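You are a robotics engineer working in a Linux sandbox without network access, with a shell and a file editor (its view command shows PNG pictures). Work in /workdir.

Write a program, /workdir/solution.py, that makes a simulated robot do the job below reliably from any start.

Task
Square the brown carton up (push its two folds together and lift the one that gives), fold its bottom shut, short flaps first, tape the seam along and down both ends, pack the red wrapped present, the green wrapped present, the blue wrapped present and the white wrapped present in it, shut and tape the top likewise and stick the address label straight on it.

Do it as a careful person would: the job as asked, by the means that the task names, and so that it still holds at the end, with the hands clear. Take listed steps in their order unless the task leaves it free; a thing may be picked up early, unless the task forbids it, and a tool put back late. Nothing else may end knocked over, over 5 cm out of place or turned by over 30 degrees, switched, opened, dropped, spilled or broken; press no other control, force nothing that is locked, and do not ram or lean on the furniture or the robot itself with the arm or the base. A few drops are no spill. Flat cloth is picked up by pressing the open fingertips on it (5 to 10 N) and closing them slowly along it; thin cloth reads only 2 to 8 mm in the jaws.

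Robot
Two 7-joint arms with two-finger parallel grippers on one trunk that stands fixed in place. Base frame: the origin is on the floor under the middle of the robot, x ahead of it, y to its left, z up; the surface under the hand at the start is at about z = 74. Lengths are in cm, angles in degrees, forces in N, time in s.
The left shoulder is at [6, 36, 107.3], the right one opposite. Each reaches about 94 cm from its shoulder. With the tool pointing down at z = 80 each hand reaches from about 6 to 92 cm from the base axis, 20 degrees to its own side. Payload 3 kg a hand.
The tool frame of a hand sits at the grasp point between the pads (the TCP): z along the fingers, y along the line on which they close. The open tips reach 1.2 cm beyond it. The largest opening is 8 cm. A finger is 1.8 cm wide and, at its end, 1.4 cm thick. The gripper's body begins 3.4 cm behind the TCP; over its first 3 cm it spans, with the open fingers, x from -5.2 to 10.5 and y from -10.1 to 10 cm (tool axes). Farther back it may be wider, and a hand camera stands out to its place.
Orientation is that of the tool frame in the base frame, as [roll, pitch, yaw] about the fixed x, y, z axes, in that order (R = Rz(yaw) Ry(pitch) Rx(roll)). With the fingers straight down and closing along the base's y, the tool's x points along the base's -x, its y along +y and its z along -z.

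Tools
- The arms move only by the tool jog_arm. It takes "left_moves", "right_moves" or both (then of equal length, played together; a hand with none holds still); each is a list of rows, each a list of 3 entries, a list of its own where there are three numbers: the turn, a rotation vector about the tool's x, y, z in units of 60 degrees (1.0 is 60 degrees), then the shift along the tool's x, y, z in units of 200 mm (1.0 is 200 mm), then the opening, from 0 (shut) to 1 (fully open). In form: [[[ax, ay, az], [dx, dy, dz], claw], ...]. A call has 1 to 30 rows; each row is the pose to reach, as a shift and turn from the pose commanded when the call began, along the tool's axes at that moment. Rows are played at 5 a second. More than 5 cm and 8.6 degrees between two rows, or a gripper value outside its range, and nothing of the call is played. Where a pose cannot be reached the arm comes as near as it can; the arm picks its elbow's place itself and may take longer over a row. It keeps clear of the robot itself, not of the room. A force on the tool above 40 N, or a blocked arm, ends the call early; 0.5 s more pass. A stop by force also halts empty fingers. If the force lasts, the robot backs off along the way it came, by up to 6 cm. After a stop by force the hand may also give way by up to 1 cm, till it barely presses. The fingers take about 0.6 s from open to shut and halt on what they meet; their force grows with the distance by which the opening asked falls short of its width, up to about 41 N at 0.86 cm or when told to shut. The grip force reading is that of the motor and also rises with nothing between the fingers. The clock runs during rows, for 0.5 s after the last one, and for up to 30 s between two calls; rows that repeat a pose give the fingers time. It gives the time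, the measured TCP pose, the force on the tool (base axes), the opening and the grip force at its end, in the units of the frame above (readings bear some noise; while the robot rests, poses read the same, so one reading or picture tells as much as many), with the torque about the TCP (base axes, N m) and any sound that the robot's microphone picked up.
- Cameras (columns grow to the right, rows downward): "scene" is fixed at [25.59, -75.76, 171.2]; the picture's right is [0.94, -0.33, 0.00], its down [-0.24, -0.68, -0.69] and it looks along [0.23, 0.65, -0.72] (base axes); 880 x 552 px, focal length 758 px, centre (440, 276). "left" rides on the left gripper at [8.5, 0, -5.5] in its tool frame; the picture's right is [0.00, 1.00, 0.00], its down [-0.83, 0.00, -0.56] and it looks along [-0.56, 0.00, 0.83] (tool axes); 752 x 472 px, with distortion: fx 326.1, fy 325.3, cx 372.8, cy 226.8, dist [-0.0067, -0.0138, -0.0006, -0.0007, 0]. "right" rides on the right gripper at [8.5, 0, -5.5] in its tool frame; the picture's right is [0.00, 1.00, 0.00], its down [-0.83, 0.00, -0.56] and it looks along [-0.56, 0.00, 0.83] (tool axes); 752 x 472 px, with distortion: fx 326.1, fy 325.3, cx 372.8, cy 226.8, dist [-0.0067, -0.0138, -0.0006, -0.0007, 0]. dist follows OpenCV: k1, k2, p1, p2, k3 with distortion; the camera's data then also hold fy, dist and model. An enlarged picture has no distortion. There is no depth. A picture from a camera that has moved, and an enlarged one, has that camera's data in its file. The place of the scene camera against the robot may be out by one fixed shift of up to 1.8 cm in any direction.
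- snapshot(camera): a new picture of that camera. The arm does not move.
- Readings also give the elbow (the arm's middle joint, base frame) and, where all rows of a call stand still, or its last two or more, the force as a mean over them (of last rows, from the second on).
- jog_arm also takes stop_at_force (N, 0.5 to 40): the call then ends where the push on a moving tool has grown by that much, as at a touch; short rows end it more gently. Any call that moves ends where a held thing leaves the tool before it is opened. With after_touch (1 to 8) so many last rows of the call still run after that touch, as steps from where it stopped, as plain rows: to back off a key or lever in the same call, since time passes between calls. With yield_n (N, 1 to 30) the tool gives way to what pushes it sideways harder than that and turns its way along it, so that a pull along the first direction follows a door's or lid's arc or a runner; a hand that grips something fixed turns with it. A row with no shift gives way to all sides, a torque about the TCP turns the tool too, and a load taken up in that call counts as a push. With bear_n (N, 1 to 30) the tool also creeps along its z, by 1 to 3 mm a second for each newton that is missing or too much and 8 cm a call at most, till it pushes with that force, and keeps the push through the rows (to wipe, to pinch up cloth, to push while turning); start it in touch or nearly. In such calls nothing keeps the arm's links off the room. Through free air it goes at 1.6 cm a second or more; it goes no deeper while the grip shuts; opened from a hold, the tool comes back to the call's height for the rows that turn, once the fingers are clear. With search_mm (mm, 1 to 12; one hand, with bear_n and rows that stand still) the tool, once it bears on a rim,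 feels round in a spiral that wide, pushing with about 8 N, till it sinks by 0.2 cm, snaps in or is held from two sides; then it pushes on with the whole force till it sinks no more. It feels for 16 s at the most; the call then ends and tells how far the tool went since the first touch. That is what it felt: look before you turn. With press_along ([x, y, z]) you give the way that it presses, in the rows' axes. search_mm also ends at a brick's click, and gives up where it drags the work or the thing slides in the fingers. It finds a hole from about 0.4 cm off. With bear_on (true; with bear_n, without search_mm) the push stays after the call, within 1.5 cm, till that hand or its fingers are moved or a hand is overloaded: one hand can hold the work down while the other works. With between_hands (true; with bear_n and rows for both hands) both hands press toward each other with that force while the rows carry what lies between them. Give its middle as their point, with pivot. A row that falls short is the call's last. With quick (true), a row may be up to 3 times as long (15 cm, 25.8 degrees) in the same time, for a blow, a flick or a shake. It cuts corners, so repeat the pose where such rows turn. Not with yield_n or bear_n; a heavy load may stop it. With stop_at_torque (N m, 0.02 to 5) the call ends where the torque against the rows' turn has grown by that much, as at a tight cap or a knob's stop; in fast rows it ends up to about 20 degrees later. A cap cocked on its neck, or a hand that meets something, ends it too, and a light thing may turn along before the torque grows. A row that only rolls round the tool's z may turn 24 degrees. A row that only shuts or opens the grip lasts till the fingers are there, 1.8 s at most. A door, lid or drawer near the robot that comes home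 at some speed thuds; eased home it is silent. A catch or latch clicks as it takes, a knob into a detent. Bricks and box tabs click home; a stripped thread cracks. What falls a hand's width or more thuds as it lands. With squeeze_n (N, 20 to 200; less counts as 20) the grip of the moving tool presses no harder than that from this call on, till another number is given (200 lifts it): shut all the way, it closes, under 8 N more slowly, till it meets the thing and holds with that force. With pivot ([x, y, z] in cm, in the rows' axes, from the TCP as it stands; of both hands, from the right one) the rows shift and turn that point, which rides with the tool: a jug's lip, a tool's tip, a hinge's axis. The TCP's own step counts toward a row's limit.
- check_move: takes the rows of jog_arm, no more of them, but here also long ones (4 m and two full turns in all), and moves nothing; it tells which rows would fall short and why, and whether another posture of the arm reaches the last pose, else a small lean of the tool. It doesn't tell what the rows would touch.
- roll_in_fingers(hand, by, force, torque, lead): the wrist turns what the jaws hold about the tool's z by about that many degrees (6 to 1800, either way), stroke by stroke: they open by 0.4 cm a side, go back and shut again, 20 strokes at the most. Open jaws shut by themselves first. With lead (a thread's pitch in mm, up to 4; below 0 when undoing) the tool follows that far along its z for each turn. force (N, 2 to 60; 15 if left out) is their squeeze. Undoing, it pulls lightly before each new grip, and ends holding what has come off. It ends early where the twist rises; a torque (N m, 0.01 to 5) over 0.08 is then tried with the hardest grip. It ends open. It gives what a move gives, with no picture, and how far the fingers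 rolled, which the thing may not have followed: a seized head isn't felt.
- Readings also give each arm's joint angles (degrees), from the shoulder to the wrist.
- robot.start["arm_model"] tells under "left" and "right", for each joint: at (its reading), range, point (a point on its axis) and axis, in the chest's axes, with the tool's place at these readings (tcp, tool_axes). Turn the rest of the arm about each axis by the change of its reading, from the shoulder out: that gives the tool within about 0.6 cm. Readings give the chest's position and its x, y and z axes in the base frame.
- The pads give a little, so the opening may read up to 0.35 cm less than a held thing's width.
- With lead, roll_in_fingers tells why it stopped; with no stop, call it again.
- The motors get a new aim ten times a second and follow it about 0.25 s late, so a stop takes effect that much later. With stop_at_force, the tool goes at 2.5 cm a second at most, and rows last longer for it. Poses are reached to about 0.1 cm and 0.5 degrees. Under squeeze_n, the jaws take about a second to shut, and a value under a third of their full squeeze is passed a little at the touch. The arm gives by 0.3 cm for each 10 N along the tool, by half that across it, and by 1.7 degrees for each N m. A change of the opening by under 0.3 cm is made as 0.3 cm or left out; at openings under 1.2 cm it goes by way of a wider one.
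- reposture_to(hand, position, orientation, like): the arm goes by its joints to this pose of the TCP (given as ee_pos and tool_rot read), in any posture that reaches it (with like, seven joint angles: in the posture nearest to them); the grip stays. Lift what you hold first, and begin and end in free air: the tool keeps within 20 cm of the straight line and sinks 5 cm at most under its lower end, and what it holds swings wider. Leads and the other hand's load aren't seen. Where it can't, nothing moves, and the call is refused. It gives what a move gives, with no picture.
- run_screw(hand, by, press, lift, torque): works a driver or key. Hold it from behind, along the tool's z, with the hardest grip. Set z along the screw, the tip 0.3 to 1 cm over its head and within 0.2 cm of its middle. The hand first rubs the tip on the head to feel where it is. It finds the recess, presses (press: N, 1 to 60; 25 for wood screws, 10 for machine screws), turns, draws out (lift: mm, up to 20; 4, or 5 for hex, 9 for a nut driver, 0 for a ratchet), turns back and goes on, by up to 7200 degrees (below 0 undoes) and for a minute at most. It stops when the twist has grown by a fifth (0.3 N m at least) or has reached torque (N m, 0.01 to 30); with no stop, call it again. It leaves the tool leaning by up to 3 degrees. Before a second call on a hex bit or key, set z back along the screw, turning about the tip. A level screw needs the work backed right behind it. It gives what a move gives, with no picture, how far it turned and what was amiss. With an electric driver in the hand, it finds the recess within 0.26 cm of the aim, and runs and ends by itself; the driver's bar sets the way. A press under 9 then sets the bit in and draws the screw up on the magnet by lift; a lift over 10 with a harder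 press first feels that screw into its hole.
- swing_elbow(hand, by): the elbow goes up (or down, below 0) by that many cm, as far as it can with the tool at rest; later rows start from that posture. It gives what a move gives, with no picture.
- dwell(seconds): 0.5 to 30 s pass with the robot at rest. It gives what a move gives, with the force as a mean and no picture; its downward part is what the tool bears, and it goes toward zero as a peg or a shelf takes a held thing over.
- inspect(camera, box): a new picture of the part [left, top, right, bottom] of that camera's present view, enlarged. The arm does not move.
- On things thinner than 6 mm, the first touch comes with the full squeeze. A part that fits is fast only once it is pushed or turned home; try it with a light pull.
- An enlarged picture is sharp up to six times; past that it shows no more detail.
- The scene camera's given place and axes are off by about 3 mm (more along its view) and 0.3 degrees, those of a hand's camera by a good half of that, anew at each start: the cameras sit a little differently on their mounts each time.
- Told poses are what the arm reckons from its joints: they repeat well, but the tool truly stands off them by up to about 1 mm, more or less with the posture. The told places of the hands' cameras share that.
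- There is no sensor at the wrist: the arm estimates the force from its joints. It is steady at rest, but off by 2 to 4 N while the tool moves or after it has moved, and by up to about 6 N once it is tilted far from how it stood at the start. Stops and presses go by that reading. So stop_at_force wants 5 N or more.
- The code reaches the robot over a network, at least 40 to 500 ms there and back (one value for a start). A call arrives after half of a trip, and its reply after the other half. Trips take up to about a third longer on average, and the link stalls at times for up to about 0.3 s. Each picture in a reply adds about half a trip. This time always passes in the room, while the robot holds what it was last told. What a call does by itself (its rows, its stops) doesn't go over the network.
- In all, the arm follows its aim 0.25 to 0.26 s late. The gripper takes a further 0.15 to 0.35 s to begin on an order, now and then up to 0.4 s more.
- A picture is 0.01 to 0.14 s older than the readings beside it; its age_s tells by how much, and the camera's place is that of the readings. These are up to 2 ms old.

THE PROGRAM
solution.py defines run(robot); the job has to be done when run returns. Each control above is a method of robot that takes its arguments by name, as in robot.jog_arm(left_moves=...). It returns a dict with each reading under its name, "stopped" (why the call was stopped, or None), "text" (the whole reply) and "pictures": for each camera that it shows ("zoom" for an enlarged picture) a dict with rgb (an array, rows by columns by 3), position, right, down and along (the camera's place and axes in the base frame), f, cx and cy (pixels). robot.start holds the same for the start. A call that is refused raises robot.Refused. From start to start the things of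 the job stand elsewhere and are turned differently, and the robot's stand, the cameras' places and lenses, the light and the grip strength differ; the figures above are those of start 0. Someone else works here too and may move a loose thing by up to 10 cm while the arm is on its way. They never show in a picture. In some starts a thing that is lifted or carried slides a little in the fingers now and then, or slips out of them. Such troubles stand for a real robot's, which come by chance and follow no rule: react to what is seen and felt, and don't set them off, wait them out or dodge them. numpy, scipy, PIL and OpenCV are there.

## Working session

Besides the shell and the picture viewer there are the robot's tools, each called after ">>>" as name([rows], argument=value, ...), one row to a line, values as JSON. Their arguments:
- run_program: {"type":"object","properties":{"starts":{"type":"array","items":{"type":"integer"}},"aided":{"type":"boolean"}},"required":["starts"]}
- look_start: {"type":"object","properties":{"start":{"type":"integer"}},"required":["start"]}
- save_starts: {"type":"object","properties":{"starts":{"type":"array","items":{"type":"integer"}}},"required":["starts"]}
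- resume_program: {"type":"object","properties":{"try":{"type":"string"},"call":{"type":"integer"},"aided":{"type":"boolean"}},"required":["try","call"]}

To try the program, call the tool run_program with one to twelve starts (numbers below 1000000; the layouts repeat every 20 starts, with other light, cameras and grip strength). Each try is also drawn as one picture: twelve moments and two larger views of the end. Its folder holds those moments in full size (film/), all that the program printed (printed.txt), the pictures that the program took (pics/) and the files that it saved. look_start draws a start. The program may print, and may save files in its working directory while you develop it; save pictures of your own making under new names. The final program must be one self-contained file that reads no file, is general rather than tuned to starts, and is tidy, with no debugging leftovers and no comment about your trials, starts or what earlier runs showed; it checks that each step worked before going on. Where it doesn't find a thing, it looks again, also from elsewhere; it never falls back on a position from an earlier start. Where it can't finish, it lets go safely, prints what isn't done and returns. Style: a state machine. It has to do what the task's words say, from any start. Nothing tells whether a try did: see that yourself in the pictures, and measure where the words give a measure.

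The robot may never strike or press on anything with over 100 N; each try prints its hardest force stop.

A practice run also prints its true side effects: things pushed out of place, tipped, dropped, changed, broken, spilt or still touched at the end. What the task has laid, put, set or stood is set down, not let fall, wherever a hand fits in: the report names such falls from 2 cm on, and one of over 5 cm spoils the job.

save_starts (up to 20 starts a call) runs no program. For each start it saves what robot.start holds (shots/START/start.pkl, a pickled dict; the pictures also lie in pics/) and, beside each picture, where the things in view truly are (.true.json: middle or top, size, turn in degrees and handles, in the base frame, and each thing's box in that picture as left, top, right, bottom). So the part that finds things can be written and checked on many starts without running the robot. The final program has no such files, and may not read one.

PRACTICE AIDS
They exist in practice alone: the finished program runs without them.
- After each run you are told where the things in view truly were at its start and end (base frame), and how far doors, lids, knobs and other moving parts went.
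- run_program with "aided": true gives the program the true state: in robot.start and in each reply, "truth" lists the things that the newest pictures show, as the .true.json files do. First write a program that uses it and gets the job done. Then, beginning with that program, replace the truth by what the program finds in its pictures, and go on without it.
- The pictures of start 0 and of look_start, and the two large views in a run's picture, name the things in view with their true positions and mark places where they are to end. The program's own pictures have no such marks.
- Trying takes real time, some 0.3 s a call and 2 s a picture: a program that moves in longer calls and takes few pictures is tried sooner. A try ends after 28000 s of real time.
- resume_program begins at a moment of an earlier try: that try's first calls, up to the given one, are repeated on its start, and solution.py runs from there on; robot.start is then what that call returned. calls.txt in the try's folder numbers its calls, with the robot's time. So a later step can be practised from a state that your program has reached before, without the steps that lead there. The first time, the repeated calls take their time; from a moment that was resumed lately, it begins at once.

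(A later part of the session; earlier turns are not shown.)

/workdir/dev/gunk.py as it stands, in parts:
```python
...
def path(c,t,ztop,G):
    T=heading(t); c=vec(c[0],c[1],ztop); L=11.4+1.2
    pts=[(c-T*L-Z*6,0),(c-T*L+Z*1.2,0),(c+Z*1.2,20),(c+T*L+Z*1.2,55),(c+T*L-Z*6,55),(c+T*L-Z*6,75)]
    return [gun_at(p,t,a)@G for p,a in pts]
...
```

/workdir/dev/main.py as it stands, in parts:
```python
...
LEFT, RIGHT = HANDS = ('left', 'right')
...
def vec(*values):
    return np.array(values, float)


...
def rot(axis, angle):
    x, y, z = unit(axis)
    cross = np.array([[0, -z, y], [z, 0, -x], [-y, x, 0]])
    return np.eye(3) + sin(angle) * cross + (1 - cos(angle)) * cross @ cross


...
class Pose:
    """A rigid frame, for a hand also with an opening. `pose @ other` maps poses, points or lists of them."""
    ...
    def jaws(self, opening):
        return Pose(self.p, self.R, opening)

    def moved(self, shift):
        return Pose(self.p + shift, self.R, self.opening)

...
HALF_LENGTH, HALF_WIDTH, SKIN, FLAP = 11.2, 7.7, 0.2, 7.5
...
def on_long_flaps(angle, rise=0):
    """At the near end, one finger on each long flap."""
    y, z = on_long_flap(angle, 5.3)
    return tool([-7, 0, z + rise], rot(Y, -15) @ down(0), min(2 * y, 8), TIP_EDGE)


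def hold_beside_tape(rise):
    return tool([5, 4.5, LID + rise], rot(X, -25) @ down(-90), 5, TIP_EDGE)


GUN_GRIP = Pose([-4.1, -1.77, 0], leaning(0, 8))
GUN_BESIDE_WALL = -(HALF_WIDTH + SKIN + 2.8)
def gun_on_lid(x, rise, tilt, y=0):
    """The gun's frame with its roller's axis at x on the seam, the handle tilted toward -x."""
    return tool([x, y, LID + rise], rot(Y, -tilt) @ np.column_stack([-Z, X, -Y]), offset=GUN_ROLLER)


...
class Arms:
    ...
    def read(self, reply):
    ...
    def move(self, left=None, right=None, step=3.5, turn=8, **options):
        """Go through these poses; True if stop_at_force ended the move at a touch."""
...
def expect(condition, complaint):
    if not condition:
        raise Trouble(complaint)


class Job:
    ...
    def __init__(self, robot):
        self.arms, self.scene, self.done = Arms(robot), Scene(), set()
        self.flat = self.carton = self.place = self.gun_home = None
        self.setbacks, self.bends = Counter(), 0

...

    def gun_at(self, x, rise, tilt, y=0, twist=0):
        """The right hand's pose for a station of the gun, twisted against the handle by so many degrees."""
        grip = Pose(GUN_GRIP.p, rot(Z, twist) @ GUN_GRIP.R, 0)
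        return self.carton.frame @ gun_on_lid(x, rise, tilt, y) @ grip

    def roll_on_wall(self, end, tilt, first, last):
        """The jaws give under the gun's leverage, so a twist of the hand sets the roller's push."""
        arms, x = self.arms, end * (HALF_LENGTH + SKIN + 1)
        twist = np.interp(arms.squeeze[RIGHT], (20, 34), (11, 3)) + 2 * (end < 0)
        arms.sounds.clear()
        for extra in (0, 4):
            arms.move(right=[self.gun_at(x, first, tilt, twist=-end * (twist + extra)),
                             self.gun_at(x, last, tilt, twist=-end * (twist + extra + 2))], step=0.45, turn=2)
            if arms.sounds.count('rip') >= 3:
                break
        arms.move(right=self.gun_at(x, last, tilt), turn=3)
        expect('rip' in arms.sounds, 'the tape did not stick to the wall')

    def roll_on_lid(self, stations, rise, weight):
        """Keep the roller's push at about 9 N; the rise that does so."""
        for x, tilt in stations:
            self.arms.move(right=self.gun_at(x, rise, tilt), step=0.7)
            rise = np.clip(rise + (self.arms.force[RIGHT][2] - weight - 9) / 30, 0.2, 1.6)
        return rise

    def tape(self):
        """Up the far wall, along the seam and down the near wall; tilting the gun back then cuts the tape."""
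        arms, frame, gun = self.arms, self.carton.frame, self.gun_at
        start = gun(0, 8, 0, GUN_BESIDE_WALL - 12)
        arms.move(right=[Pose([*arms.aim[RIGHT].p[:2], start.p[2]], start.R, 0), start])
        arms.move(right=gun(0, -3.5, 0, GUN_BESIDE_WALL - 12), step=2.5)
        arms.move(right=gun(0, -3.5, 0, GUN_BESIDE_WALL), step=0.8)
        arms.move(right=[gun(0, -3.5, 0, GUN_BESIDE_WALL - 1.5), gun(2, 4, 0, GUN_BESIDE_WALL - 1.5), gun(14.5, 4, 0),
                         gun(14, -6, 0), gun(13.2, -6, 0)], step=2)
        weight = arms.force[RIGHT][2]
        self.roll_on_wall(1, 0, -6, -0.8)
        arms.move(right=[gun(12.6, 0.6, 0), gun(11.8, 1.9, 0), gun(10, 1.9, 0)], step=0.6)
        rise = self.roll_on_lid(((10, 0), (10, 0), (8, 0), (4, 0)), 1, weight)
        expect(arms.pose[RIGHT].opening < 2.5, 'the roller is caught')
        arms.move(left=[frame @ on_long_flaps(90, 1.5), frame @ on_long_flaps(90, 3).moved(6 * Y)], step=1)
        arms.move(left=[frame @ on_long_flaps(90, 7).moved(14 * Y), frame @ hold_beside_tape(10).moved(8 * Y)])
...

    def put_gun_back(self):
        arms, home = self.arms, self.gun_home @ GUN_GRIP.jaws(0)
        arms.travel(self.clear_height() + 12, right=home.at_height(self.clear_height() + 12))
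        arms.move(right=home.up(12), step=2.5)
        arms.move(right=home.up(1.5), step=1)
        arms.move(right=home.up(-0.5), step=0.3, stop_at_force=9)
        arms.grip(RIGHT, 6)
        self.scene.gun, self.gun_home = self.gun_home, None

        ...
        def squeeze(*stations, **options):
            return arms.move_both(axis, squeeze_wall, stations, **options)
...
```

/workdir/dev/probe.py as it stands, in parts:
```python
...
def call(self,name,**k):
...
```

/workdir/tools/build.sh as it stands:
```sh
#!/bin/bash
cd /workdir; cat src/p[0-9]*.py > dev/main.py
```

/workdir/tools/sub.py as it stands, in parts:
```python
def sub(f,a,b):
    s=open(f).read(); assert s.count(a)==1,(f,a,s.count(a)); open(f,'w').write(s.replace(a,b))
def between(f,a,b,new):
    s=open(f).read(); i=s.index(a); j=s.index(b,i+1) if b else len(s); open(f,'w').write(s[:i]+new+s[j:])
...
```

```bash
cd /workdir; cat src/p1*.py src/p6*.py; cat tools/roll.sh; cat tools/sub.py; cat dev/exp.py; bash tools/roll.sh runs/058_start3
```

```text
"""Square, tape, pack and label a carton with two arms. Units: cm, degrees, N."""
from collections import Counter
from contextlib import contextmanager
from copy import copy

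import cv2
import numpy as np
from scipy.spatial.transform import Rotation

LEFT, RIGHT = HANDS = ('left', 'right')
X, Y, Z = np.eye(3)
TABLE = 74.0


# ---------------------------------------------------------------- geometry

def vec(*values):
    return np.array(values, float)


def unit(v):
    return np.asarray(v, float) / np.linalg.norm(v)


def sin(angle):
    return np.sin(np.radians(angle))


def cos(angle):
    return np.cos(np.radians(angle))


def wrap(angle, period=360):
    return (angle + period / 2) % period - period / 2


def heading(angle):
    return vec(cos(angle), sin(angle), 0)


def bearing(v):
    return np.degrees(np.arctan2(v[1], v[0]))


def rot(axis, angle):
    x, y, z = unit(axis)
    cross = np.array([[0, -z, y], [z, 0, -x], [-y, x, 0]])
    return np.eye(3) + sin(angle) * cross + (1 - cos(angle)) * cross @ cross


def rotvec(R):
    return np.degrees(Rotation.from_matrix(R).as_rotvec())


def down(yaw=0):
    """Fingers straight down, the hand camera looking along the heading yaw."""
    return np.column_stack([-heading(yaw), heading(yaw + 90), -Z])


class Pose:
    """A rigid frame, for a hand also with an opening. `pose @ other` maps poses, points or lists of them."""

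    def __init__(self, p, R=np.eye(3), opening=None):
        self.p, self.R, self.opening = np.array(p, float), R, opening

    def __matmul__(self, other):
        if isinstance(other, list):
            return [self @ item for item in other]
        if isinstance(other, Pose):
            return Pose(self.p + self.R @ other.p, self.R @ other.R, other.opening)
        return np.asarray(other, float) @ self.R.T + self.p

    @property
    def yaw(self):
        return bearing(self.R[:, 0])

    def inv(self):
        return Pose(-self.R.T @ self.p, self.R.T)

    def jaws(self, opening):
        return Pose(self.p, self.R, opening)

    def moved(self, shift):
        return Pose(self.p + shift, self.R, self.opening)

    def up(self, rise):
        return self.moved(Z * rise)

    def at_height(self, z):
        return self.up(z - self.p[2])

    def toward(self, other, share):
        turn = Rotation.from_rotvec(np.radians(share * rotvec(self.R.T @ other.R)))
        opening = self.opening
        if opening is not None and other.opening is not None:
            opening += share * (other.opening - opening)
        return Pose(self.p + share * (other.p - self.p), self.R @ turn.as_matrix(), opening)

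    def gap(self, other):
        return np.linalg.norm(self.p - other.p), np.linalg.norm(rotvec(self.R.T @ other.R))


def level(x, y, yaw, z=TABLE):
    return Pose([x, y, z], rot(Z, yaw))


def box(xs, ys, zs):
    return np.array([(x, y, z) for x in xs for y in ys for z in zs], float)


def drum(x, y, radius, zs):
    return np.array([(x + radius * cos(a), y + radius * sin(a), z) for z in zs for a in range(0, 360, 15)])


def climb(score, start, steps, rounds=4):
    """Pattern search for the highest score, halving the steps after each round."""
    best, steps = np.array(start, float), np.array(steps, float)
    top = score(best)
    for _ in range(rounds):
        moves = [sign * step for step in np.diag(steps) if step.any() for sign in (1, -1)]
        for _ in range(25):
            before = top
            for move in moves:
                value = score(best + move)
                if value > top:
                    best, top = best + move, value
            if top == before:
                break
        steps /= 2
    return best, top


# ---------------------------------------------------------------- room to work in

SHOULDER = {LEFT: vec(6, 36, 107.3), RIGHT: vec(6, -36, 107.3)}
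EASY_REACH = (36, 73)
WALL = box((0, 120), (0, 50), (0, 100))
LEAFLET = box((0, 15), (-21, 21), (0, 28.2))


def cloud(solids):
    """Points about 1.5 cm apart on the lines between each solid's corners, as far as they are low enough to hit."""
    points = []
    for solid in solids:
        first, second = np.triu_indices(len(solid))
        shares = np.linspace(0, 1, 7)[:, None, None]
        points.append((solid[first] * shares + solid[second] * (1 - shares)).reshape(-1, 3))
    points = np.concatenate(points)
    rim = np.concatenate(solids)
    points = np.vstack([rim, points[np.unique(np.floor(points / 2.5), axis=0, return_index=True)[1]]])
    return points[points[:, 2] < TABLE + 30]


class Scene:
    """Where the things around the carton are."""

    def __init__(self):
        self.edge = self.right_end = self.left_end = None
        self.leaflet = self.gun = self.label = self.feeder = self.board = None
        self.presents = {}

    def small_things(self):
        things = [(self.feeder, FEEDER), (self.label, LABEL), (self.board, BOARD)]
        things += [(self.gun, part) for part in (GUN_HANDLE, GUN_ROLL, GUN_NOSE)]
        things += [(frame, present_solid(PRESENTS[name])) for name, frame in self.presents.items()]
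        return [(frame, solid) for frame, solid in things if frame is not None]

    def obstacles(self):
        things = self.small_things() + [(level(0, self.left_end, 0), WALL)]
        if self.leaflet:
            things.append((self.leaflet @ Pose([0, 0, 0], rot(Y, LEAFLET_LEAN)), LEAFLET))
        return things

    def clearances(self, points):
        """Distance of the points from each obstacle, below 0 inside it."""
        distances = []
        for frame, solid in self.obstacles():
            local = frame.inv() @ points
            beyond = np.maximum(solid.min(0) - local, local - solid.max(0))
            if solid is GUN_ROLL:
                beyond = np.c_[np.hypot(*(local - solid.mean(0))[:, :2].T) - 5.4, beyond[:, 2]]
            distances.append((np.linalg.norm(np.maximum(beyond, 0), axis=1) + np.minimum(beyond.max(1), 0)).min())
        return np.array(distances)

    def crowding(self, points):
        return np.sum(np.maximum(2.5 - self.clearances(points), 0) ** 2)

    def best_place(self, poses, solids, yaws, wish):
        """(x, y, yaw) of a level frame in which these (hand, pose) pairs and solids have room and easy reach."""
        points = cloud(solids + [solid for _, pose in poses for solid in hand_at(pose)])
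        wrists = np.array([pose @ (-21 * Z) for _, pose in poses])
        shoulders = np.array([SHOULDER[hand] for hand, _ in poses])

        def comfort(p):
            frame = level(*p, 0)
            reach = np.linalg.norm(frame @ wrists - shoulders, axis=1)
            excess = vec((EASY_REACH[0] - reach.min()) / 4, (reach.max() - EASY_REACH[1]) / 3,
                         self.edge + 15 - p[0], yaws[0] - p[2], p[2] - yaws[1])
            detour = np.sum(((p - wish) / (30, 30, 60)) ** 2)
            return -self.crowding(frame @ points) - np.sum(np.maximum(excess, 0) ** 2) - detour
        starts = box(self.edge + np.arange(15, 30, 4), wish[1] + np.arange(-12, 13, 4), np.linspace(*yaws, 4))
        tries = [climb(comfort, start, (2, 2, 4), 3) for start in sorted(starts, key=comfort)[-3:]]
        return max(tries, key=lambda result: result[1])[0]

    def place_for_squaring(self, flat):
        table = level(0, 0, 0)
        poses = [(hand, table @ beside_fold(sign, 1)) for hand, sign in SIGN.items()]
        poses.append((LEFT, level(-1, -5, 90, TABLE + 14) @ at_lying_flap(12, 0)))
        return level(*self.best_place(poses, [table @ FLAT], (-95, -72), vec(*flat.p[:2], -85)))

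    def way_to_slide(self, flat, goal):
        """Frames of the flat carton on a way that bends round what it would meet."""
        outline = cloud([FLAT])

        def way(bend):
            return [flat.toward(goal, share).moved(vec(*bend, 0) * sin(180 * share))
                    for share in np.linspace(0, 1, 13)[1:]]
        bend, _ = climb(lambda b: -sum(self.crowding(frame @ outline) for frame in way(b)) - b @ b / 4,
                        (0, 0), (2, 2), 2)
        return way(bend)

    def place_for_taping(self, z, wish):
        """For the bottom, with the carton on its flaps, there must also be room to turn it over."""
        frame = level(0, 0, 0, z)
        guns = frame @ [gun_on_lid(*at) for at in ((0, -3.5, 0, GUN_BESIDE_WALL - 12), (14, -5, 0), (14, 4, 0),
                                                   (-12, -5, 66), (-15, -5, 30))]
        poses = [(RIGHT, gun @ GUN_GRIP) for gun in guns]
        solids = [solid for gun in guns[1:] for solid in gun_solids(gun)] + [drum(0, 0, 14, (TABLE, TABLE + 8))]
        if z == ON_FLAPS:
            poses += [(hand, squeeze_wall(sign, height, turn, 1.5)) for hand, sign in SIGN.items()
                      for height, turn in ((FLIP_GRIP_Z, 0), (FLIP_END_Z, 180))]
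            solids.append(box((-11, 11), (-15.5, 15.5), (TABLE + 6, TABLE + 10)))
        return level(*self.best_place(poses, solids, (0, 21 if z == ON_FLAPS else 28), vec(*wish[:2], 15)), z)
grep -h "roller" $1/log.txt | sed 's/| r\[[^]]*\] F\[[-0-9,]*\]//; s/tape:[0-9]* roller//' | cut -c1-150
def sub(f,a,b):
    s=open(f).read(); assert s.count(a)==1,(f,a,s.count(a)); open(f,'w').write(s.replace(a,b))
def between(f,a,b,new):
    s=open(f).read(); i=s.index(a); j=s.index(b,i+1) if b else len(s); open(f,'w').write(s[:i]+new+s[j:])
P={n:__import__('glob').glob('/workdir/src/p%d*.py'%n)[0] for n in range(1,9)}
from probe import *
import probe
from PIL import Image
def zoom(job,point,half=14,camera='scene'):
    r=job.arms.robot; c=r.start['pictures'].get('scene') if 'pictures' in r.start else None
    P=vec(25.59,-75.76,171.2); A=np.array([[0.94,-0.33,0],[-0.24,-0.68,-0.69],[0.23,0.65,-0.72]]); l=A@(point-P); uv=l[:2]/l[2]*758+(440,276); h=half*758/l[2]
    job.arms.call('inspect',camera='scene',box=[int(uv[0]-h*1.4),int(uv[1]-h),int(uv[0]+h*1.4),int(uv[1]+h)])
c0=Job.check_taped
def check_taped(self):
    r=c0(self); zoom(self,self.carton.frame.p-3*Z); F=self.carton.frame
    try: self.arms.travel(self.clear_height(),left=overlook(1,F.p+20*Y,112),right=aim_camera(F@vec(17,-12,10),F@vec(11,0,-4),Z).jaws(8))
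    except Trouble: pass
    self.arms.call('snapshot',camera='right'); return r
Job.check_taped=check_taped
#87 t183  [-0.07,-22.77,8.0]FK[2,1,-6]M[0.29,0.3,0.07]  o2.2 g23 q[-7,13,-2,113,92,102,55]
#88 t184  [-0.02,-22.81,-3.5]FK[0,1,-5]M[-0.05,0.43,0.09]  o2.2 g24 q[-4,24,-5,113,90,103,43]
#89 t188  [-0.04,-10.72,-3.48]FK[2,-1,-5]M[-0.03,0.21,0.36]  o2.2 g24 q[3,23,2,114,98,92,42]
#90 t193  [13.22,0.02,-6.01]FK[1,1,-4]M[0.11,0.23,-0.03]  o2.2 g23 q[10,50,5,75,101,82,53]
#91 t197  roll_on_wall:1277 [9.57,-0.11,0.11]FK[4,0,-6]M[0.19,-0.6,-0.19]  o2.56 g23 q[10,43,6,79,101,79,65] heard:rip, rip
#92 t202  roll_on_wall:1277 [8.47,-0.08,0.48]FK[5,0,-6]M[0.16,-0.42,0.01]  o2.7 g23 q[10,42,6,80,102,79,68] heard:rip, rip
#93 t204  roll_on_wall:1281 [12.61,0.07,-0.82]FK[1,-1,-5]M[0.17,0.02,-0.07]  o2.2 g23 q[10,44,6,78,101,81,56]
#94 t207  [10.06,0.16,2.05]FK[1,2,-1]M[0.4,0.34,-0.12]  o2.2 g23 q[10,37,7,85,101,81,55] heard:rip
#95 t208  roll_on_lid:1287 [10.1,0.17,1.99]FK[3,0,14]M[0.28,0.54,-0.08]  o2.2 g22 q[9,37,7,85,101,81,55]
#96 t208  roll_on_lid:1287 [10.11,0.17,1.99]FK[2,1,10]M[0.34,0.47,-0.09]  o2.2 g23 q[9,37,7,85,101,81,55]
#97 t210  roll_on_lid:1287 [8.05,0.25,1.95]FK[1,1,8]M[0.29,0.44,0.08]  o2.2 g23 q[11,34,5,91,103,82,53] heard:rip
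#98 t212  roll_on_lid:1287 [4.09,0.11,1.97]FK[3,1,7]M[0.33,0.42,0.29]  o2.2 g23 q[10,27,6,101,104,82,50] heard:rip, rip
#101 t220  roll_on_lid:1287 [1.01,0.18,1.96]FK[1,0,5]M[0.34,0.15,0.05]  o2.2 g23 q[10,20,7,110,105,82,42] heard:rip
#102 t222  roll_on_lid:1287 [-1.9,0.1,1.96]FK[1,1,4]M[0.28,0.2,-0.15]  o2.2 g23 q[10,14,8,119,105,83,34] heard:rip
#103 t225  roll_on_lid:1287 [-5.7,0.08,1.91]FK[2,2,3]M[0.29,-0.06,0.19]  o2.2 g23 q[11,5,9,132,107,84,20] heard:rip, rip
#104 t227  roll_on_lid:1287 [-8.63,0.06,1.82]FK[3,1,2]M[0.42,-0.32,0.3]  o2.2 g23 q[12,-2,10,141,108,85,10] heard:rip
#107 t237  [-13.17,0.0,-0.74]FK[0,0,-4]M[0.18,0.63,0.12]  o2.2 g23 q[16,-6,15,160,112,85,-42] heard:rip
#108 t241  roll_on_wall:1277 [-10.79,0.11,-2.41]FK[-8,1,-5]M[0.27,1.23,-0.06]  o2.63 g23 q[15,5,15,157,110,84,-61] heard:rip, rip
#109 t247  roll_on_wall:1277 [-10.38,0.12,-1.17]FK[-6,0,-6]M[0.13,1.2,0.07]  o2.81 g23 q[15,4,15,157,110,84,-65] heard:rip, rip, rip
#110 t248  roll_on_wall:1281 [-12.31,-0.03,-5.7]FK[2,-1,-6]M[0.12,0.58,0.2]  o2.81 g24 q[14,6,15,157,110,86,-50]
#111 t250  [-11.94,-0.07,-5.76]FK[1,1,-6]M[0.25,0.4,0.09]  o2.63 g23 q[12,3,14,152,110,87,-23]
#112 t252  [-11.97,0.04,-5.81]FK[0,1,-6]M[0.29,0.55,0.0]  o2.56 g23 q[12,3,13,151,109,86,-18]
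#113 t253  [-12.04,-0.12,-5.74]FK[-1,2,-6]M[0.23,0.56,-0.04]  o2.56 g23 q[12,3,13,150,110,86,-12]
#114 t254  [-12.53,0.13,-5.68]FK[-9,0,1]M[0.11,0.73,-0.02]  o2.52 g24 q[12,3,13,148,110,86,-7]
#115 t255  [-12.66,0.2,-5.55]FK[-13,-1,7]M[0.12,0.79,-0.12]  o2.52 g23 q[11,3,13,147,110,86,-2]
#116 t256  [-12.76,0.4,-5.28]FK[-15,0,14]M[0.1,0.92,0.0]  o2.59 g23 q[11,4,13,145,110,86,3]
#117 t257  [-12.67,0.61,-4.98]FK[-15,1,18]M[-0.03,0.8,-0.09]  o2.66 g23 q[11,5,12,143,110,86,8]
#118 t260  [-14.88,0.09,8.04]FK[2,1,-5]M[0.18,0.42,0.22]  o2.2 g23 q[12,-16,13,147,112,82,25] heard:snap
#119 t262  tape:1317 | l[65.0,4.9,103.4] F[0,0,1] o5.11 g0 q[6,19,20,104,22,49,-79] roller[-12.02,-18.06,7.93]FK[0,2,-6]M[0.25,0.46,0.1]  o2.2 g23 q[-
```

```bash
cd /workdir; cat > /tmp/ed.py <<'EOF'
from sub import *
f=P[8]
between(f,"    def gun_at(self","    def put_gun_back",'''    def gun_at(self, x, rise, tilt, y=0, twist=0):
        """The right hand's pose for a station of the gun, twisted against the handle by so many degrees."""
        grip = Pose(GUN_GRIP.p - self.gun_slide * X, rot(Z, twist) @ GUN_GRIP.R, 0)
        return self.carton.frame @ gun_on_lid(x, rise, tilt, y) @ grip

    def roll_on_wall(self, end, tilt, first, last):
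        """The jaws give under the gun's leverage, so a twist of the hand sets the roller's push."""
        arms, x = self.arms, end * (HALF_LENGTH + SKIN + 1)
        twist = np.interp(arms.squeeze[RIGHT], (20, 34), (11, 3)) + 2 * (end < 0)
        arms.sounds.clear()
        for extra in (0, 4):
            arms.move(right=[self.gun_at(x, first, tilt, twist=-end * (twist + extra)),
                             self.gun_at(x, last, tilt, twist=-end * (twist + extra + 2))], step=0.45, turn=2)
            if arms.sounds.count('rip') >= 2:
                break
        arms.move(right=self.gun_at(x, last, tilt), turn=3)
        expect('rip' in arms.sounds, 'the tape did not stick to the wall')

    def roll_on_lid(self, stations, weight):
        """Keep the roller's push at about 9 N, which also tells how far the handle has slid in the jaws."""
        for x, tilt in stations:
            self.arms.move(right=self.gun_at(x, 0.8, tilt), step=0.7)
            self.gun_slide = np.clip(self.gun_slide + (self.arms.force[RIGHT][2] - weight - 9) / 30, -0.6, 1.8)

    def tape(self):
        """Up the far wall, along the seam and down the near wall; tilting the gun back then cuts the tape."""
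        arms, frame, gun, self.gun_slide = self.arms, self.carton.frame, self.gun_at, 0
        start = gun(0, 8, 0, GUN_BESIDE_WALL - 12)
        arms.move(right=[Pose([*arms.aim[RIGHT].p[:2], start.p[2]], start.R, 0), start])
        arms.move(right=gun(0, -3.5, 0, GUN_BESIDE_WALL - 12), step=2.5)
        arms.move(right=gun(0, -3.5, 0, GUN_BESIDE_WALL), step=0.8)
        arms.move(right=[gun(0, -3.5, 0, GUN_BESIDE_WALL - 1.5), gun(2, 4, 0, GUN_BESIDE_WALL - 1.5), gun(14.5, 4, 0),
                         gun(14, -6, 0), gun(13.2, -6, 0)], step=2)
        weight = arms.force[RIGHT][2]
        self.roll_on_wall(1, 0, -6, -0.8)
        self.gun_slide = 0.4
        arms.move(right=[gun(12.6, 0.4, 0), gun(11.8, 1.8, 0), gun(10, 1.8, 0)], step=0.6)
        self.roll_on_lid(((10, 0), (10, 0), (8, 0), (4, 0)), weight)
        expect(arms.pose[RIGHT].opening < 2.5, 'the roller is caught')
        arms.move(left=[frame @ on_long_flaps(90, 1.5), frame @ on_long_flaps(90, 3).moved(6 * Y)], step=1)
        arms.move(left=[frame @ on_long_flaps(90, 7).moved(14 * Y), frame @ hold_beside_tape(10).moved(8 * Y)])
        self.roll_on_lid(((1, 5), (-2, 10), (-6, 20), (-9, 28)), weight)
        arms.move(left=frame @ [hold_beside_tape(6), hold_beside_tape(1)], step=2.5)
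        arms.move(left=frame @ hold_beside_tape(-0.7), step=0.3)
        arms.move(right=[gun(-10.6, 0.8, 32), gun(-11.5, 1.8, 40), gun(-13.2, 1.2, 55), gun(-13.2, -0.8, 66)], step=0.7)
        self.roll_on_wall(-1, 66, -0.8, -5.8)
        for tilt in range(46, 20, -4):
            arms.move(right=gun(-12.2, -5.8, tilt), turn=3)
            if 'snap' in arms.sounds or np.linalg.norm(arms.force[RIGHT] - weight * Z) > 8:
                break
        arms.move(right=[gun(-15, -5, tilt), gun(-15, 8, tilt)], step=1.5)
        arms.move(right=gun(-12, 8, 30, -18), left=frame @ hold_beside_tape(10), step=2.5)
        return self.check_taped

''')
sub(f,"self.setbacks, self.bends = Counter(), 0","self.setbacks, self.bends, self.gun_slide = Counter(), 0, 0")
EOF
cd tools; python3 -c "import sys; sys.path.insert(0,'.'); exec(open('/tmp/ed.py').read())"; bash build.sh; cd ..
cat > dev/exp.py <<'EOF'
from probe import *
import probe
def zoom(job,point,half=14,camera='scene'):
    P=vec(25.59,-75.76,171.2); A=np.array([[0.94,-0.33,0],[-0.24,-0.68,-0.69],[0.23,0.65,-0.72]]); l=A@(point-P); uv=l[:2]/l[2]*758+(440,276); h=half*758/l[2]
    job.arms.call('inspect',camera='scene',box=[int(uv[0]-h*1.4),int(uv[1]-h),int(uv[0]+h*1.4),int(uv[1]+h)])
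EOF
cat > solution.py <<'EOF'
import sys; sys.path.insert(0,'/workdir/dev')
import probe
def run(robot):
    probe.run(robot,stop=lambda name,job: name=='look_again' and sum(job.setbacks.values())>2)
EOF
cat src/p3*.py src/p4*.py | head -300
```

```text
# ---------------------------------------------------------------- the things: shapes, colours, finding them

PRESENTS = {'red': (7.0, 4.4, 3.4), 'green': (5.0, 5.0, 3.8), 'blue': (6.6, 4.0, 2.8), 'white': (5.6, 4.6, 3.2)}
BOARD = box((-9.5, 9.5), (-8.5, 8.5), (0, 0.8))
LABEL_Z = TABLE + 7.5
LABEL = box((-5.7, 5.7), (-3.8, 3.8), (0,))
FEEDER = box((-3.3, 8.5), (-6, 6), (-7.5, 0))
LEAFLET_LEAN = 20
GUN_Z = TABLE + 2.9
GUN_HUB = drum(3.6, 0.87, 3.63, (2.45,))
GUN_HANDLE = box((-15.3, -2.4), (-2.87, -0.69), (-1.55, 1.55))
GUN_ROLL = drum(3.6, 0.87, 5.4, (-2.9, 2.6))
GUN_NOSE = box((7.5, 15.4), (-6.4, -1.5), (-2.9, 2.6))
GUN_ROLLER = vec(14.15, -5.15, 0)
FLAT = box((-18.3, 18.3), (-12.5, 12.5), (0.1, 1.0))


def rectangle(x0, x1, y0, y1):
    return box((x0, x1), (y0, y1), (0,))


def shade(view):
    """Log brightness against the table's."""
    table = view.seen & (abs(view.warm) < 0.08) & (view.light > np.percentile(view.light, 25))
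    return view.light - np.median(view.light[table if table.sum() > 500 else view.seen])


def cardboard(view):
    return ramp(view.warm, 0.5, 0.2)


def red_plastic(view):
    return ramp(-view.green, 0.2, 0.2)


def off_table(view):
    return np.maximum(ramp(abs(view.warm), 0.15, 0.06), ramp(-shade(view), 1.2, 0.2))


def wrapping(view, name):
    """Evidence for a present's paper; its ribbon counts as background."""
    if name == 'red':
        mask = (view.green < -0.2) & (view.warm > 0.6)
    elif name == 'green':
        mask = view.green - 0.35 * np.maximum(view.warm, 0) > 0.3
    elif name == 'blue':
        mask = (view.warm < -0.45) & (shade(view) > -1.3 + 0.8 * (view.warm + 0.6)) & (view.green < 0.5)
    else:
        mask = (view.warm > 0.1) & (view.warm < 0.6) & (abs(view.green) < 0.15) & (shade(view) > -1.1)
    return 2 * cv2.GaussianBlur(np.float32(mask), (0, 0), 1) - 1


def without(plan, solids):
    """The plan view with these solids' footprints counted as background."""
    plan = plan.copy()
    for solid in solids:
        corners = (solid[:, 1::-1] - (MAP_Y[0], MAP_X[0])) * MAP_RES
        cv2.fillConvexPoly(plan, cv2.convexHull(np.int32(corners)), -1)
    return plan


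def find_table(views):
    """x of the table's near edge and y of its right and left ends."""
    plan = cv2.blur(plan_view(views, off_table, TABLE), (9, 3))
    step = np.roll(plan, 2, 0) - np.roll(plan, -2, 0)
    edge = MAP_X[np.argmax(step[:, abs(MAP_Y) < 45].mean(1) * (MAP_X < 55))]
    band = plan[(MAP_X > edge + 3) & (MAP_X < edge + 35)].mean(0)
    ends = MAP_Y[band < -0.6]
    return edge, ends.min(), ends.max()


def find_leaflet(views, edge):
    """Frame at the middle of the leaflet's foot, x away from the robot."""
    plan = plan_view(views, lambda view: off_table(view) * (view.warm < 0.55) * (shade(view) > -1.2), TABLE)
    plan[(MAP_X < edge + 22) | (MAP_X > edge + 65)] = 0
    pattern = [(-1, rectangle(-3, 3, -25, 25)), (1, rectangle(0, 4, -21, 21))]
    place, score = spot(plan, pattern, range(-40, 41, 2))
    return level(*place) if score > 0.35 else None


def follow_flat_carton(views, flat):
    place, match = fit(views, cardboard, lambda p: [level(*p) @ FLAT], (*flat.p[:2], flat.yaw), (3, 3, 8))
    return level(*place) if match > 0.6 else None


def find_flat_carton(views):
    """Frame at the flat carton's middle, x from the fold beside the short panel to the other fold."""
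    pattern = [(-1, rectangle(-21, 21, -15, 15)), (1, FLAT)]
    place, score = spot(plan_view(views, cardboard, TABLE + 1), pattern, range(0, 180, 5))
    flat = follow_flat_carton(views, level(*place))
    if score < 0.6 or flat is None:
        return None

    def slots(frame):
        points = frame @ box(np.arange(-4.2, -2.7, 0.1), np.r_[-11:-6:0.5, 6:11:0.5], (1.2,))
        depths = [np.ptp(sample(view.light, view.project(points)).reshape(15, -1), axis=0) for view in views]
        return np.median(depths, axis=1).sum()
    return max((flat, flat @ level(0, 0, 180, 0)), key=slots)


def gun_solids(frame):
    return [frame @ part for part in (GUN_HANDLE, GUN_ROLL, GUN_NOSE)]


def find_gun(views):
    """Frame of the tape gun on the table, x from its handle to its roller."""
    pattern = [(-0.5, drum(3.6, 0.87, 5.4, (0,))), (1, GUN_HUB), (1, GUN_HANDLE)]
    place, score = spot(plan_view(views, red_plastic, GUN_Z + 2), pattern, range(0, 360, 6))
    place, match = fit(views, red_plastic, lambda p: [level(*p, GUN_Z) @ part for part in (GUN_HUB, GUN_HANDLE)],
                       place, (1, 1, 4))
    return level(*place, GUN_Z) if score > 0.4 and match > 0.6 else None


def find_label(views):
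    """Frame of the label on its feeder, x from its free end into the feeder."""
    plan = plan_view(views, lambda view: ramp(shade(view), -1.0, 0.3), LABEL_Z)
    place, score = spot(plan, [(-1, FEEDER), (1, LABEL)], range(0, 360, 6))
    stuck = rectangle(-2, 5.7, -3.8, 3.8)

    def paper(view):
        inside = view.cover([level(*place, LABEL_Z) @ stuck]) & view.seen
        return ramp(view.light, np.percentile(view.light[inside], 70) - 0.6, 0.3) if inside.any() else 0 * view.light
    place, match = fit(views, paper, lambda p: [level(*p, LABEL_Z) @ stuck], place, (0.5, 0.5, 4), rough=False)
    return level(*place, LABEL_Z) if score > 0.55 and match > 0.4 else None


def find_label_on_lid(view, guess):
    """Frame of the label where it lies flat on the carton."""
    place, match = fit([view], lambda view: -cardboard(view), lambda p: [level(*p, guess.p[2]) @ LABEL],
                       (*guess.p[:2], guess.yaw), (0.7, 0.7, 5), rough=False)
    return level(*place, guess.p[2]) if match > 0.5 else None


def find_board(views, taken):
    plan = without(plan_view(views, lambda view: ramp(abs(view.warm), 0.15, 0.06), TABLE + 0.8), taken)
    place, score = spot(plan, [(-1, rectangle(-11.5, 11.5, -10.5, 10.5)), (1, BOARD)], range(0, 180, 4))
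    return level(*place) if score > 0.6 else None


def present_solid(size):
    return box((-size[0] / 2, size[0] / 2), (-size[1] / 2, size[1] / 2), (0, size[2]))


def ribbon_contrast(view, paper, top, size):
    """How well a ribbon cross lies on the paper in the frame of a present's top face, 1 at best."""
    contrast = 0
    for length, turn in ((size[0], np.eye(3)), (size[1], rot(Z, 90))):
        along = np.linspace(0.8, length / 2 - 0.3, 12)
        for sign, across in ((-1, (-0.2, 0, 0.2)), (1, (-0.9, -0.7, -0.5, 0.5, 0.7, 0.9))):
            points = top @ (box(np.r_[-along, along], across, (0,)) @ turn.T)
            contrast += sign * sample(paper, view.project(points)).mean() / 4
    return contrast


def find_present(view, name, board, taken):
    """Frame under the present's middle, x along its length."""
    size, paper = PRESENTS[name], np.where(view.seen, wrapping(view, name), np.float32(-1))
    body = present_solid(size)
    pattern = [(1, body), (-1.5, body * (1, 0.05, 1)), (-1.5, body * (0.05, 1, 1))]
    ends = box((0.25 - size[0] / 2, size[0] / 2 - 0.25), (-1.6, -1.3, -1, 1, 1.3, 1.6), (size[2],))
    for foot in (TABLE + BOARD[-1, 2], TABLE):
        def contrast(p):
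            return ribbon_contrast(view, paper, level(*p, foot + size[2]), size)
        plan = without(plan_view([view], lambda _: paper, foot + size[2]), taken)
        for _ in range(3):
            place, _ = spot(plan, pattern, range(0, 180, 10))
            nearby = place + box(np.arange(-0.9, 1, 0.3), np.arange(-0.9, 1, 0.3), (-12, 0, 12))
            place, match = climb(contrast, max(nearby, key=contrast), (0.2, 0.2, 4))
            on_board = (abs(board.inv() @ vec(*place[:2], TABLE)) < BOARD[-1])[:2].all()
            if match > 0.45 and on_board == (foot > TABLE):
                frames = [level(place[0], place[1], place[2] + turn, foot) for turn in (0, 90)]
                return max(frames, key=lambda frame: sample(paper, view.project(frame @ ends)).mean())
            plan = without(plan, [level(*place) @ body])
    return None


def hand_solids(opening):
    """Convex pieces of a gripper in its tool frame: fingers, body, box, camera, wrist."""
    half = opening / 2
    finger = np.vstack([box((-0.9, 0.9), (half, half + 1.4), (1.2,)), box((-1, 1), (half, half + 2.9), (-3.4,))])
    camera = np.array([(x, y, z) for x, z in ((7.5, -6.1), (9.3, -4.9), (10.9, -6.9), (9, -9)) for y in (-1.6, 1.6)])
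    return [finger, finger * (1, -1, 1), box((-1.9, 1.9), (-10.1, 10.1), (-10.5, -3.4)),
            box((-5.4, -1.9), (-3, 3), (-8.3, -4.3)), camera, drum(0, 0, 4.4, (-29.5, -11))]


def hand_at(pose):
    return pose @ hand_solids(pose.opening or 0)


# ---------------------------------------------------------------- the carton
# Its frame lies in the middle of the upper short creases, x along the long walls. Flap angles count inward
# from upright. Side +1 is the long flap at +y, end +1 the short flap at +x.

HALF_LENGTH, HALF_WIDTH, SKIN, FLAP = 11.2, 7.7, 0.2, 7.5
LONG_CREASE, LID = 0.35, 0.6
ON_FLAPS, ON_BOTTOM = TABLE + 17.3, TABLE + 9.95


class Carton:
    """The standing carton: its frame, its shear and the angles of its upper flaps."""

    def __init__(self, frame, shear=0, long=(0, 0), short=(0, 0)):
        self.frame, self.shear = frame, shear
        self.long, self.short = dict(zip((1, -1), long)), dict(zip((1, -1), short))

    @classmethod
    def of(cls, params, z):
        return cls(level(*params[:3], z), params[3], params[4:6], params[6:8])

    def params(self):
        return vec(*self.frame.p[:2], self.frame.yaw, self.shear, *self.long.values(), *self.short.values())

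    def solids(self):
        across = heading(90 - self.shear)
        body = box((-HALF_LENGTH - SKIN, HALF_LENGTH + SKIN), (-HALF_WIDTH - SKIN, HALF_WIDTH + SKIN),
                   (TABLE - self.frame.p[2], LONG_CREASE)) @ np.array([X, across, Z])
        solids = [body]
        for sign in (1, -1):
            solids.append(flap_solid(sign * HALF_WIDTH * across + LONG_CREASE * Z, -sign * X, 11, self.long[sign]))
            solids.append(flap_solid(sign * HALF_LENGTH * X, sign * across, 7.3, self.short[sign]))
        return self.frame @ solids

    def between_short_flaps(self, y):
        """The x of the middle of the gap between the short flaps."""
        return FLAP * (sin(self.short[-1]) - sin(self.short[1])) / 2 + y * sin(np.clip(self.shear, -3, 3))

    def placed(self, frame):
        return Carton(frame, self.shear, self.long.values(), self.short.values())


def fit_carton(views, guess):
    """The carton near this guess that fills the most cardboard in the pictures: (area, carton, match)."""
    evidence = [cardboard(view) * view.seen for view in views]

    def model(params):
        return Carton.of(params, guess.frame.p[2]).solids()

    def area(params):
        solids = model(params)
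        return sum(image[view.cover(solids)].sum() for view, image in zip(views, evidence))
    params, _ = fit(views, cardboard, model, guess.params(), (3, 3, 8, 0, 0, 0, 0, 0))
    for flap, lowest in enumerate((-70, -70, 0, 0), 4):
        other = max((np.r_[params[:flap], angle, params[flap + 1:]] for angle in range(lowest, 91, 10)), key=area)
        if area(other) > area(params) + 250:
            params = other
    params, match = fit(views, cardboard, model, params, (0.5, 0.5, 2, 4, 6, 6, 6, 6))
    carton = Carton.of(params, guess.frame.p[2])
    for end, angle in carton.short.items():
        if 45 < angle < 80:
            carton.short[end] = short_flap_angle(views, carton, end)
    return area(params), carton, match


def short_flap_angle(views, carton, end):
    """A half-folded short flap hardly shows in the silhouette, but its free edge does against the dark inside."""
    across = heading(90 - carton.shear)
    outward = end * np.cross(across, Z)
    crease = end * HALF_LENGTH * X + np.linspace(-6, 6, 40)[:, None] * across

    def step(angle):
        along, normal = cos(angle) * Z - sin(angle) * outward, cos(angle) * outward + sin(angle) * Z
        flap, inside = (carton.frame @ (crease + SKIN * normal + radius * along) for radius in (FLAP, FLAP + 0.4))
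        return sum(np.mean(sample(view.light, view.project(flap)) - sample(view.light, view.project(inside)))
                   for view in views)
    return max(np.arange(50, 80, 0.5), key=step)


def best_carton(views, guesses):
    _, carton, match = max((fit_carton(views, guess) for guess in guesses), key=lambda result: result[0])
    return carton if match > 0.6 else None


def flap_solid(crease, axis, half_width, angle):
    turn = rot(axis, -angle)
    axes = np.array([axis, turn @ np.cross(Z, axis), turn @ Z])
    return crease + box((-half_width, half_width), (-SKIN, SKIN), (0, FLAP)) @ axes


def lying_solid(x, y, yaw, corner):
    """The carton as a tube on its front wall, opened to this corner angle; x, y is that wall's middle."""
    lean = 2 * HALF_WIDTH * vec(cos(corner), 0, sin(corner))
    wall = box((-HALF_LENGTH - 0.1, HALF_LENGTH + 0.1), (-12.5, 12.5), (0,))
    return level(x, y, yaw) @ np.vstack([wall, wall + lean + 2 * SKIN * Z])


def find_lying_carton(views, flat):
    """(x, y, yaw, corner angle) of the opened tube that was this flat carton."""
    start = (*(flat @ vec(-7.5, 0, 0))[:2], flat.yaw, 65)
    params, match = fit(views, cardboard, lambda p: [lying_solid(*p)], start, (3, 3, 8, 12))
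    return params if match > 0.6 and params[3] > 35 else None
```

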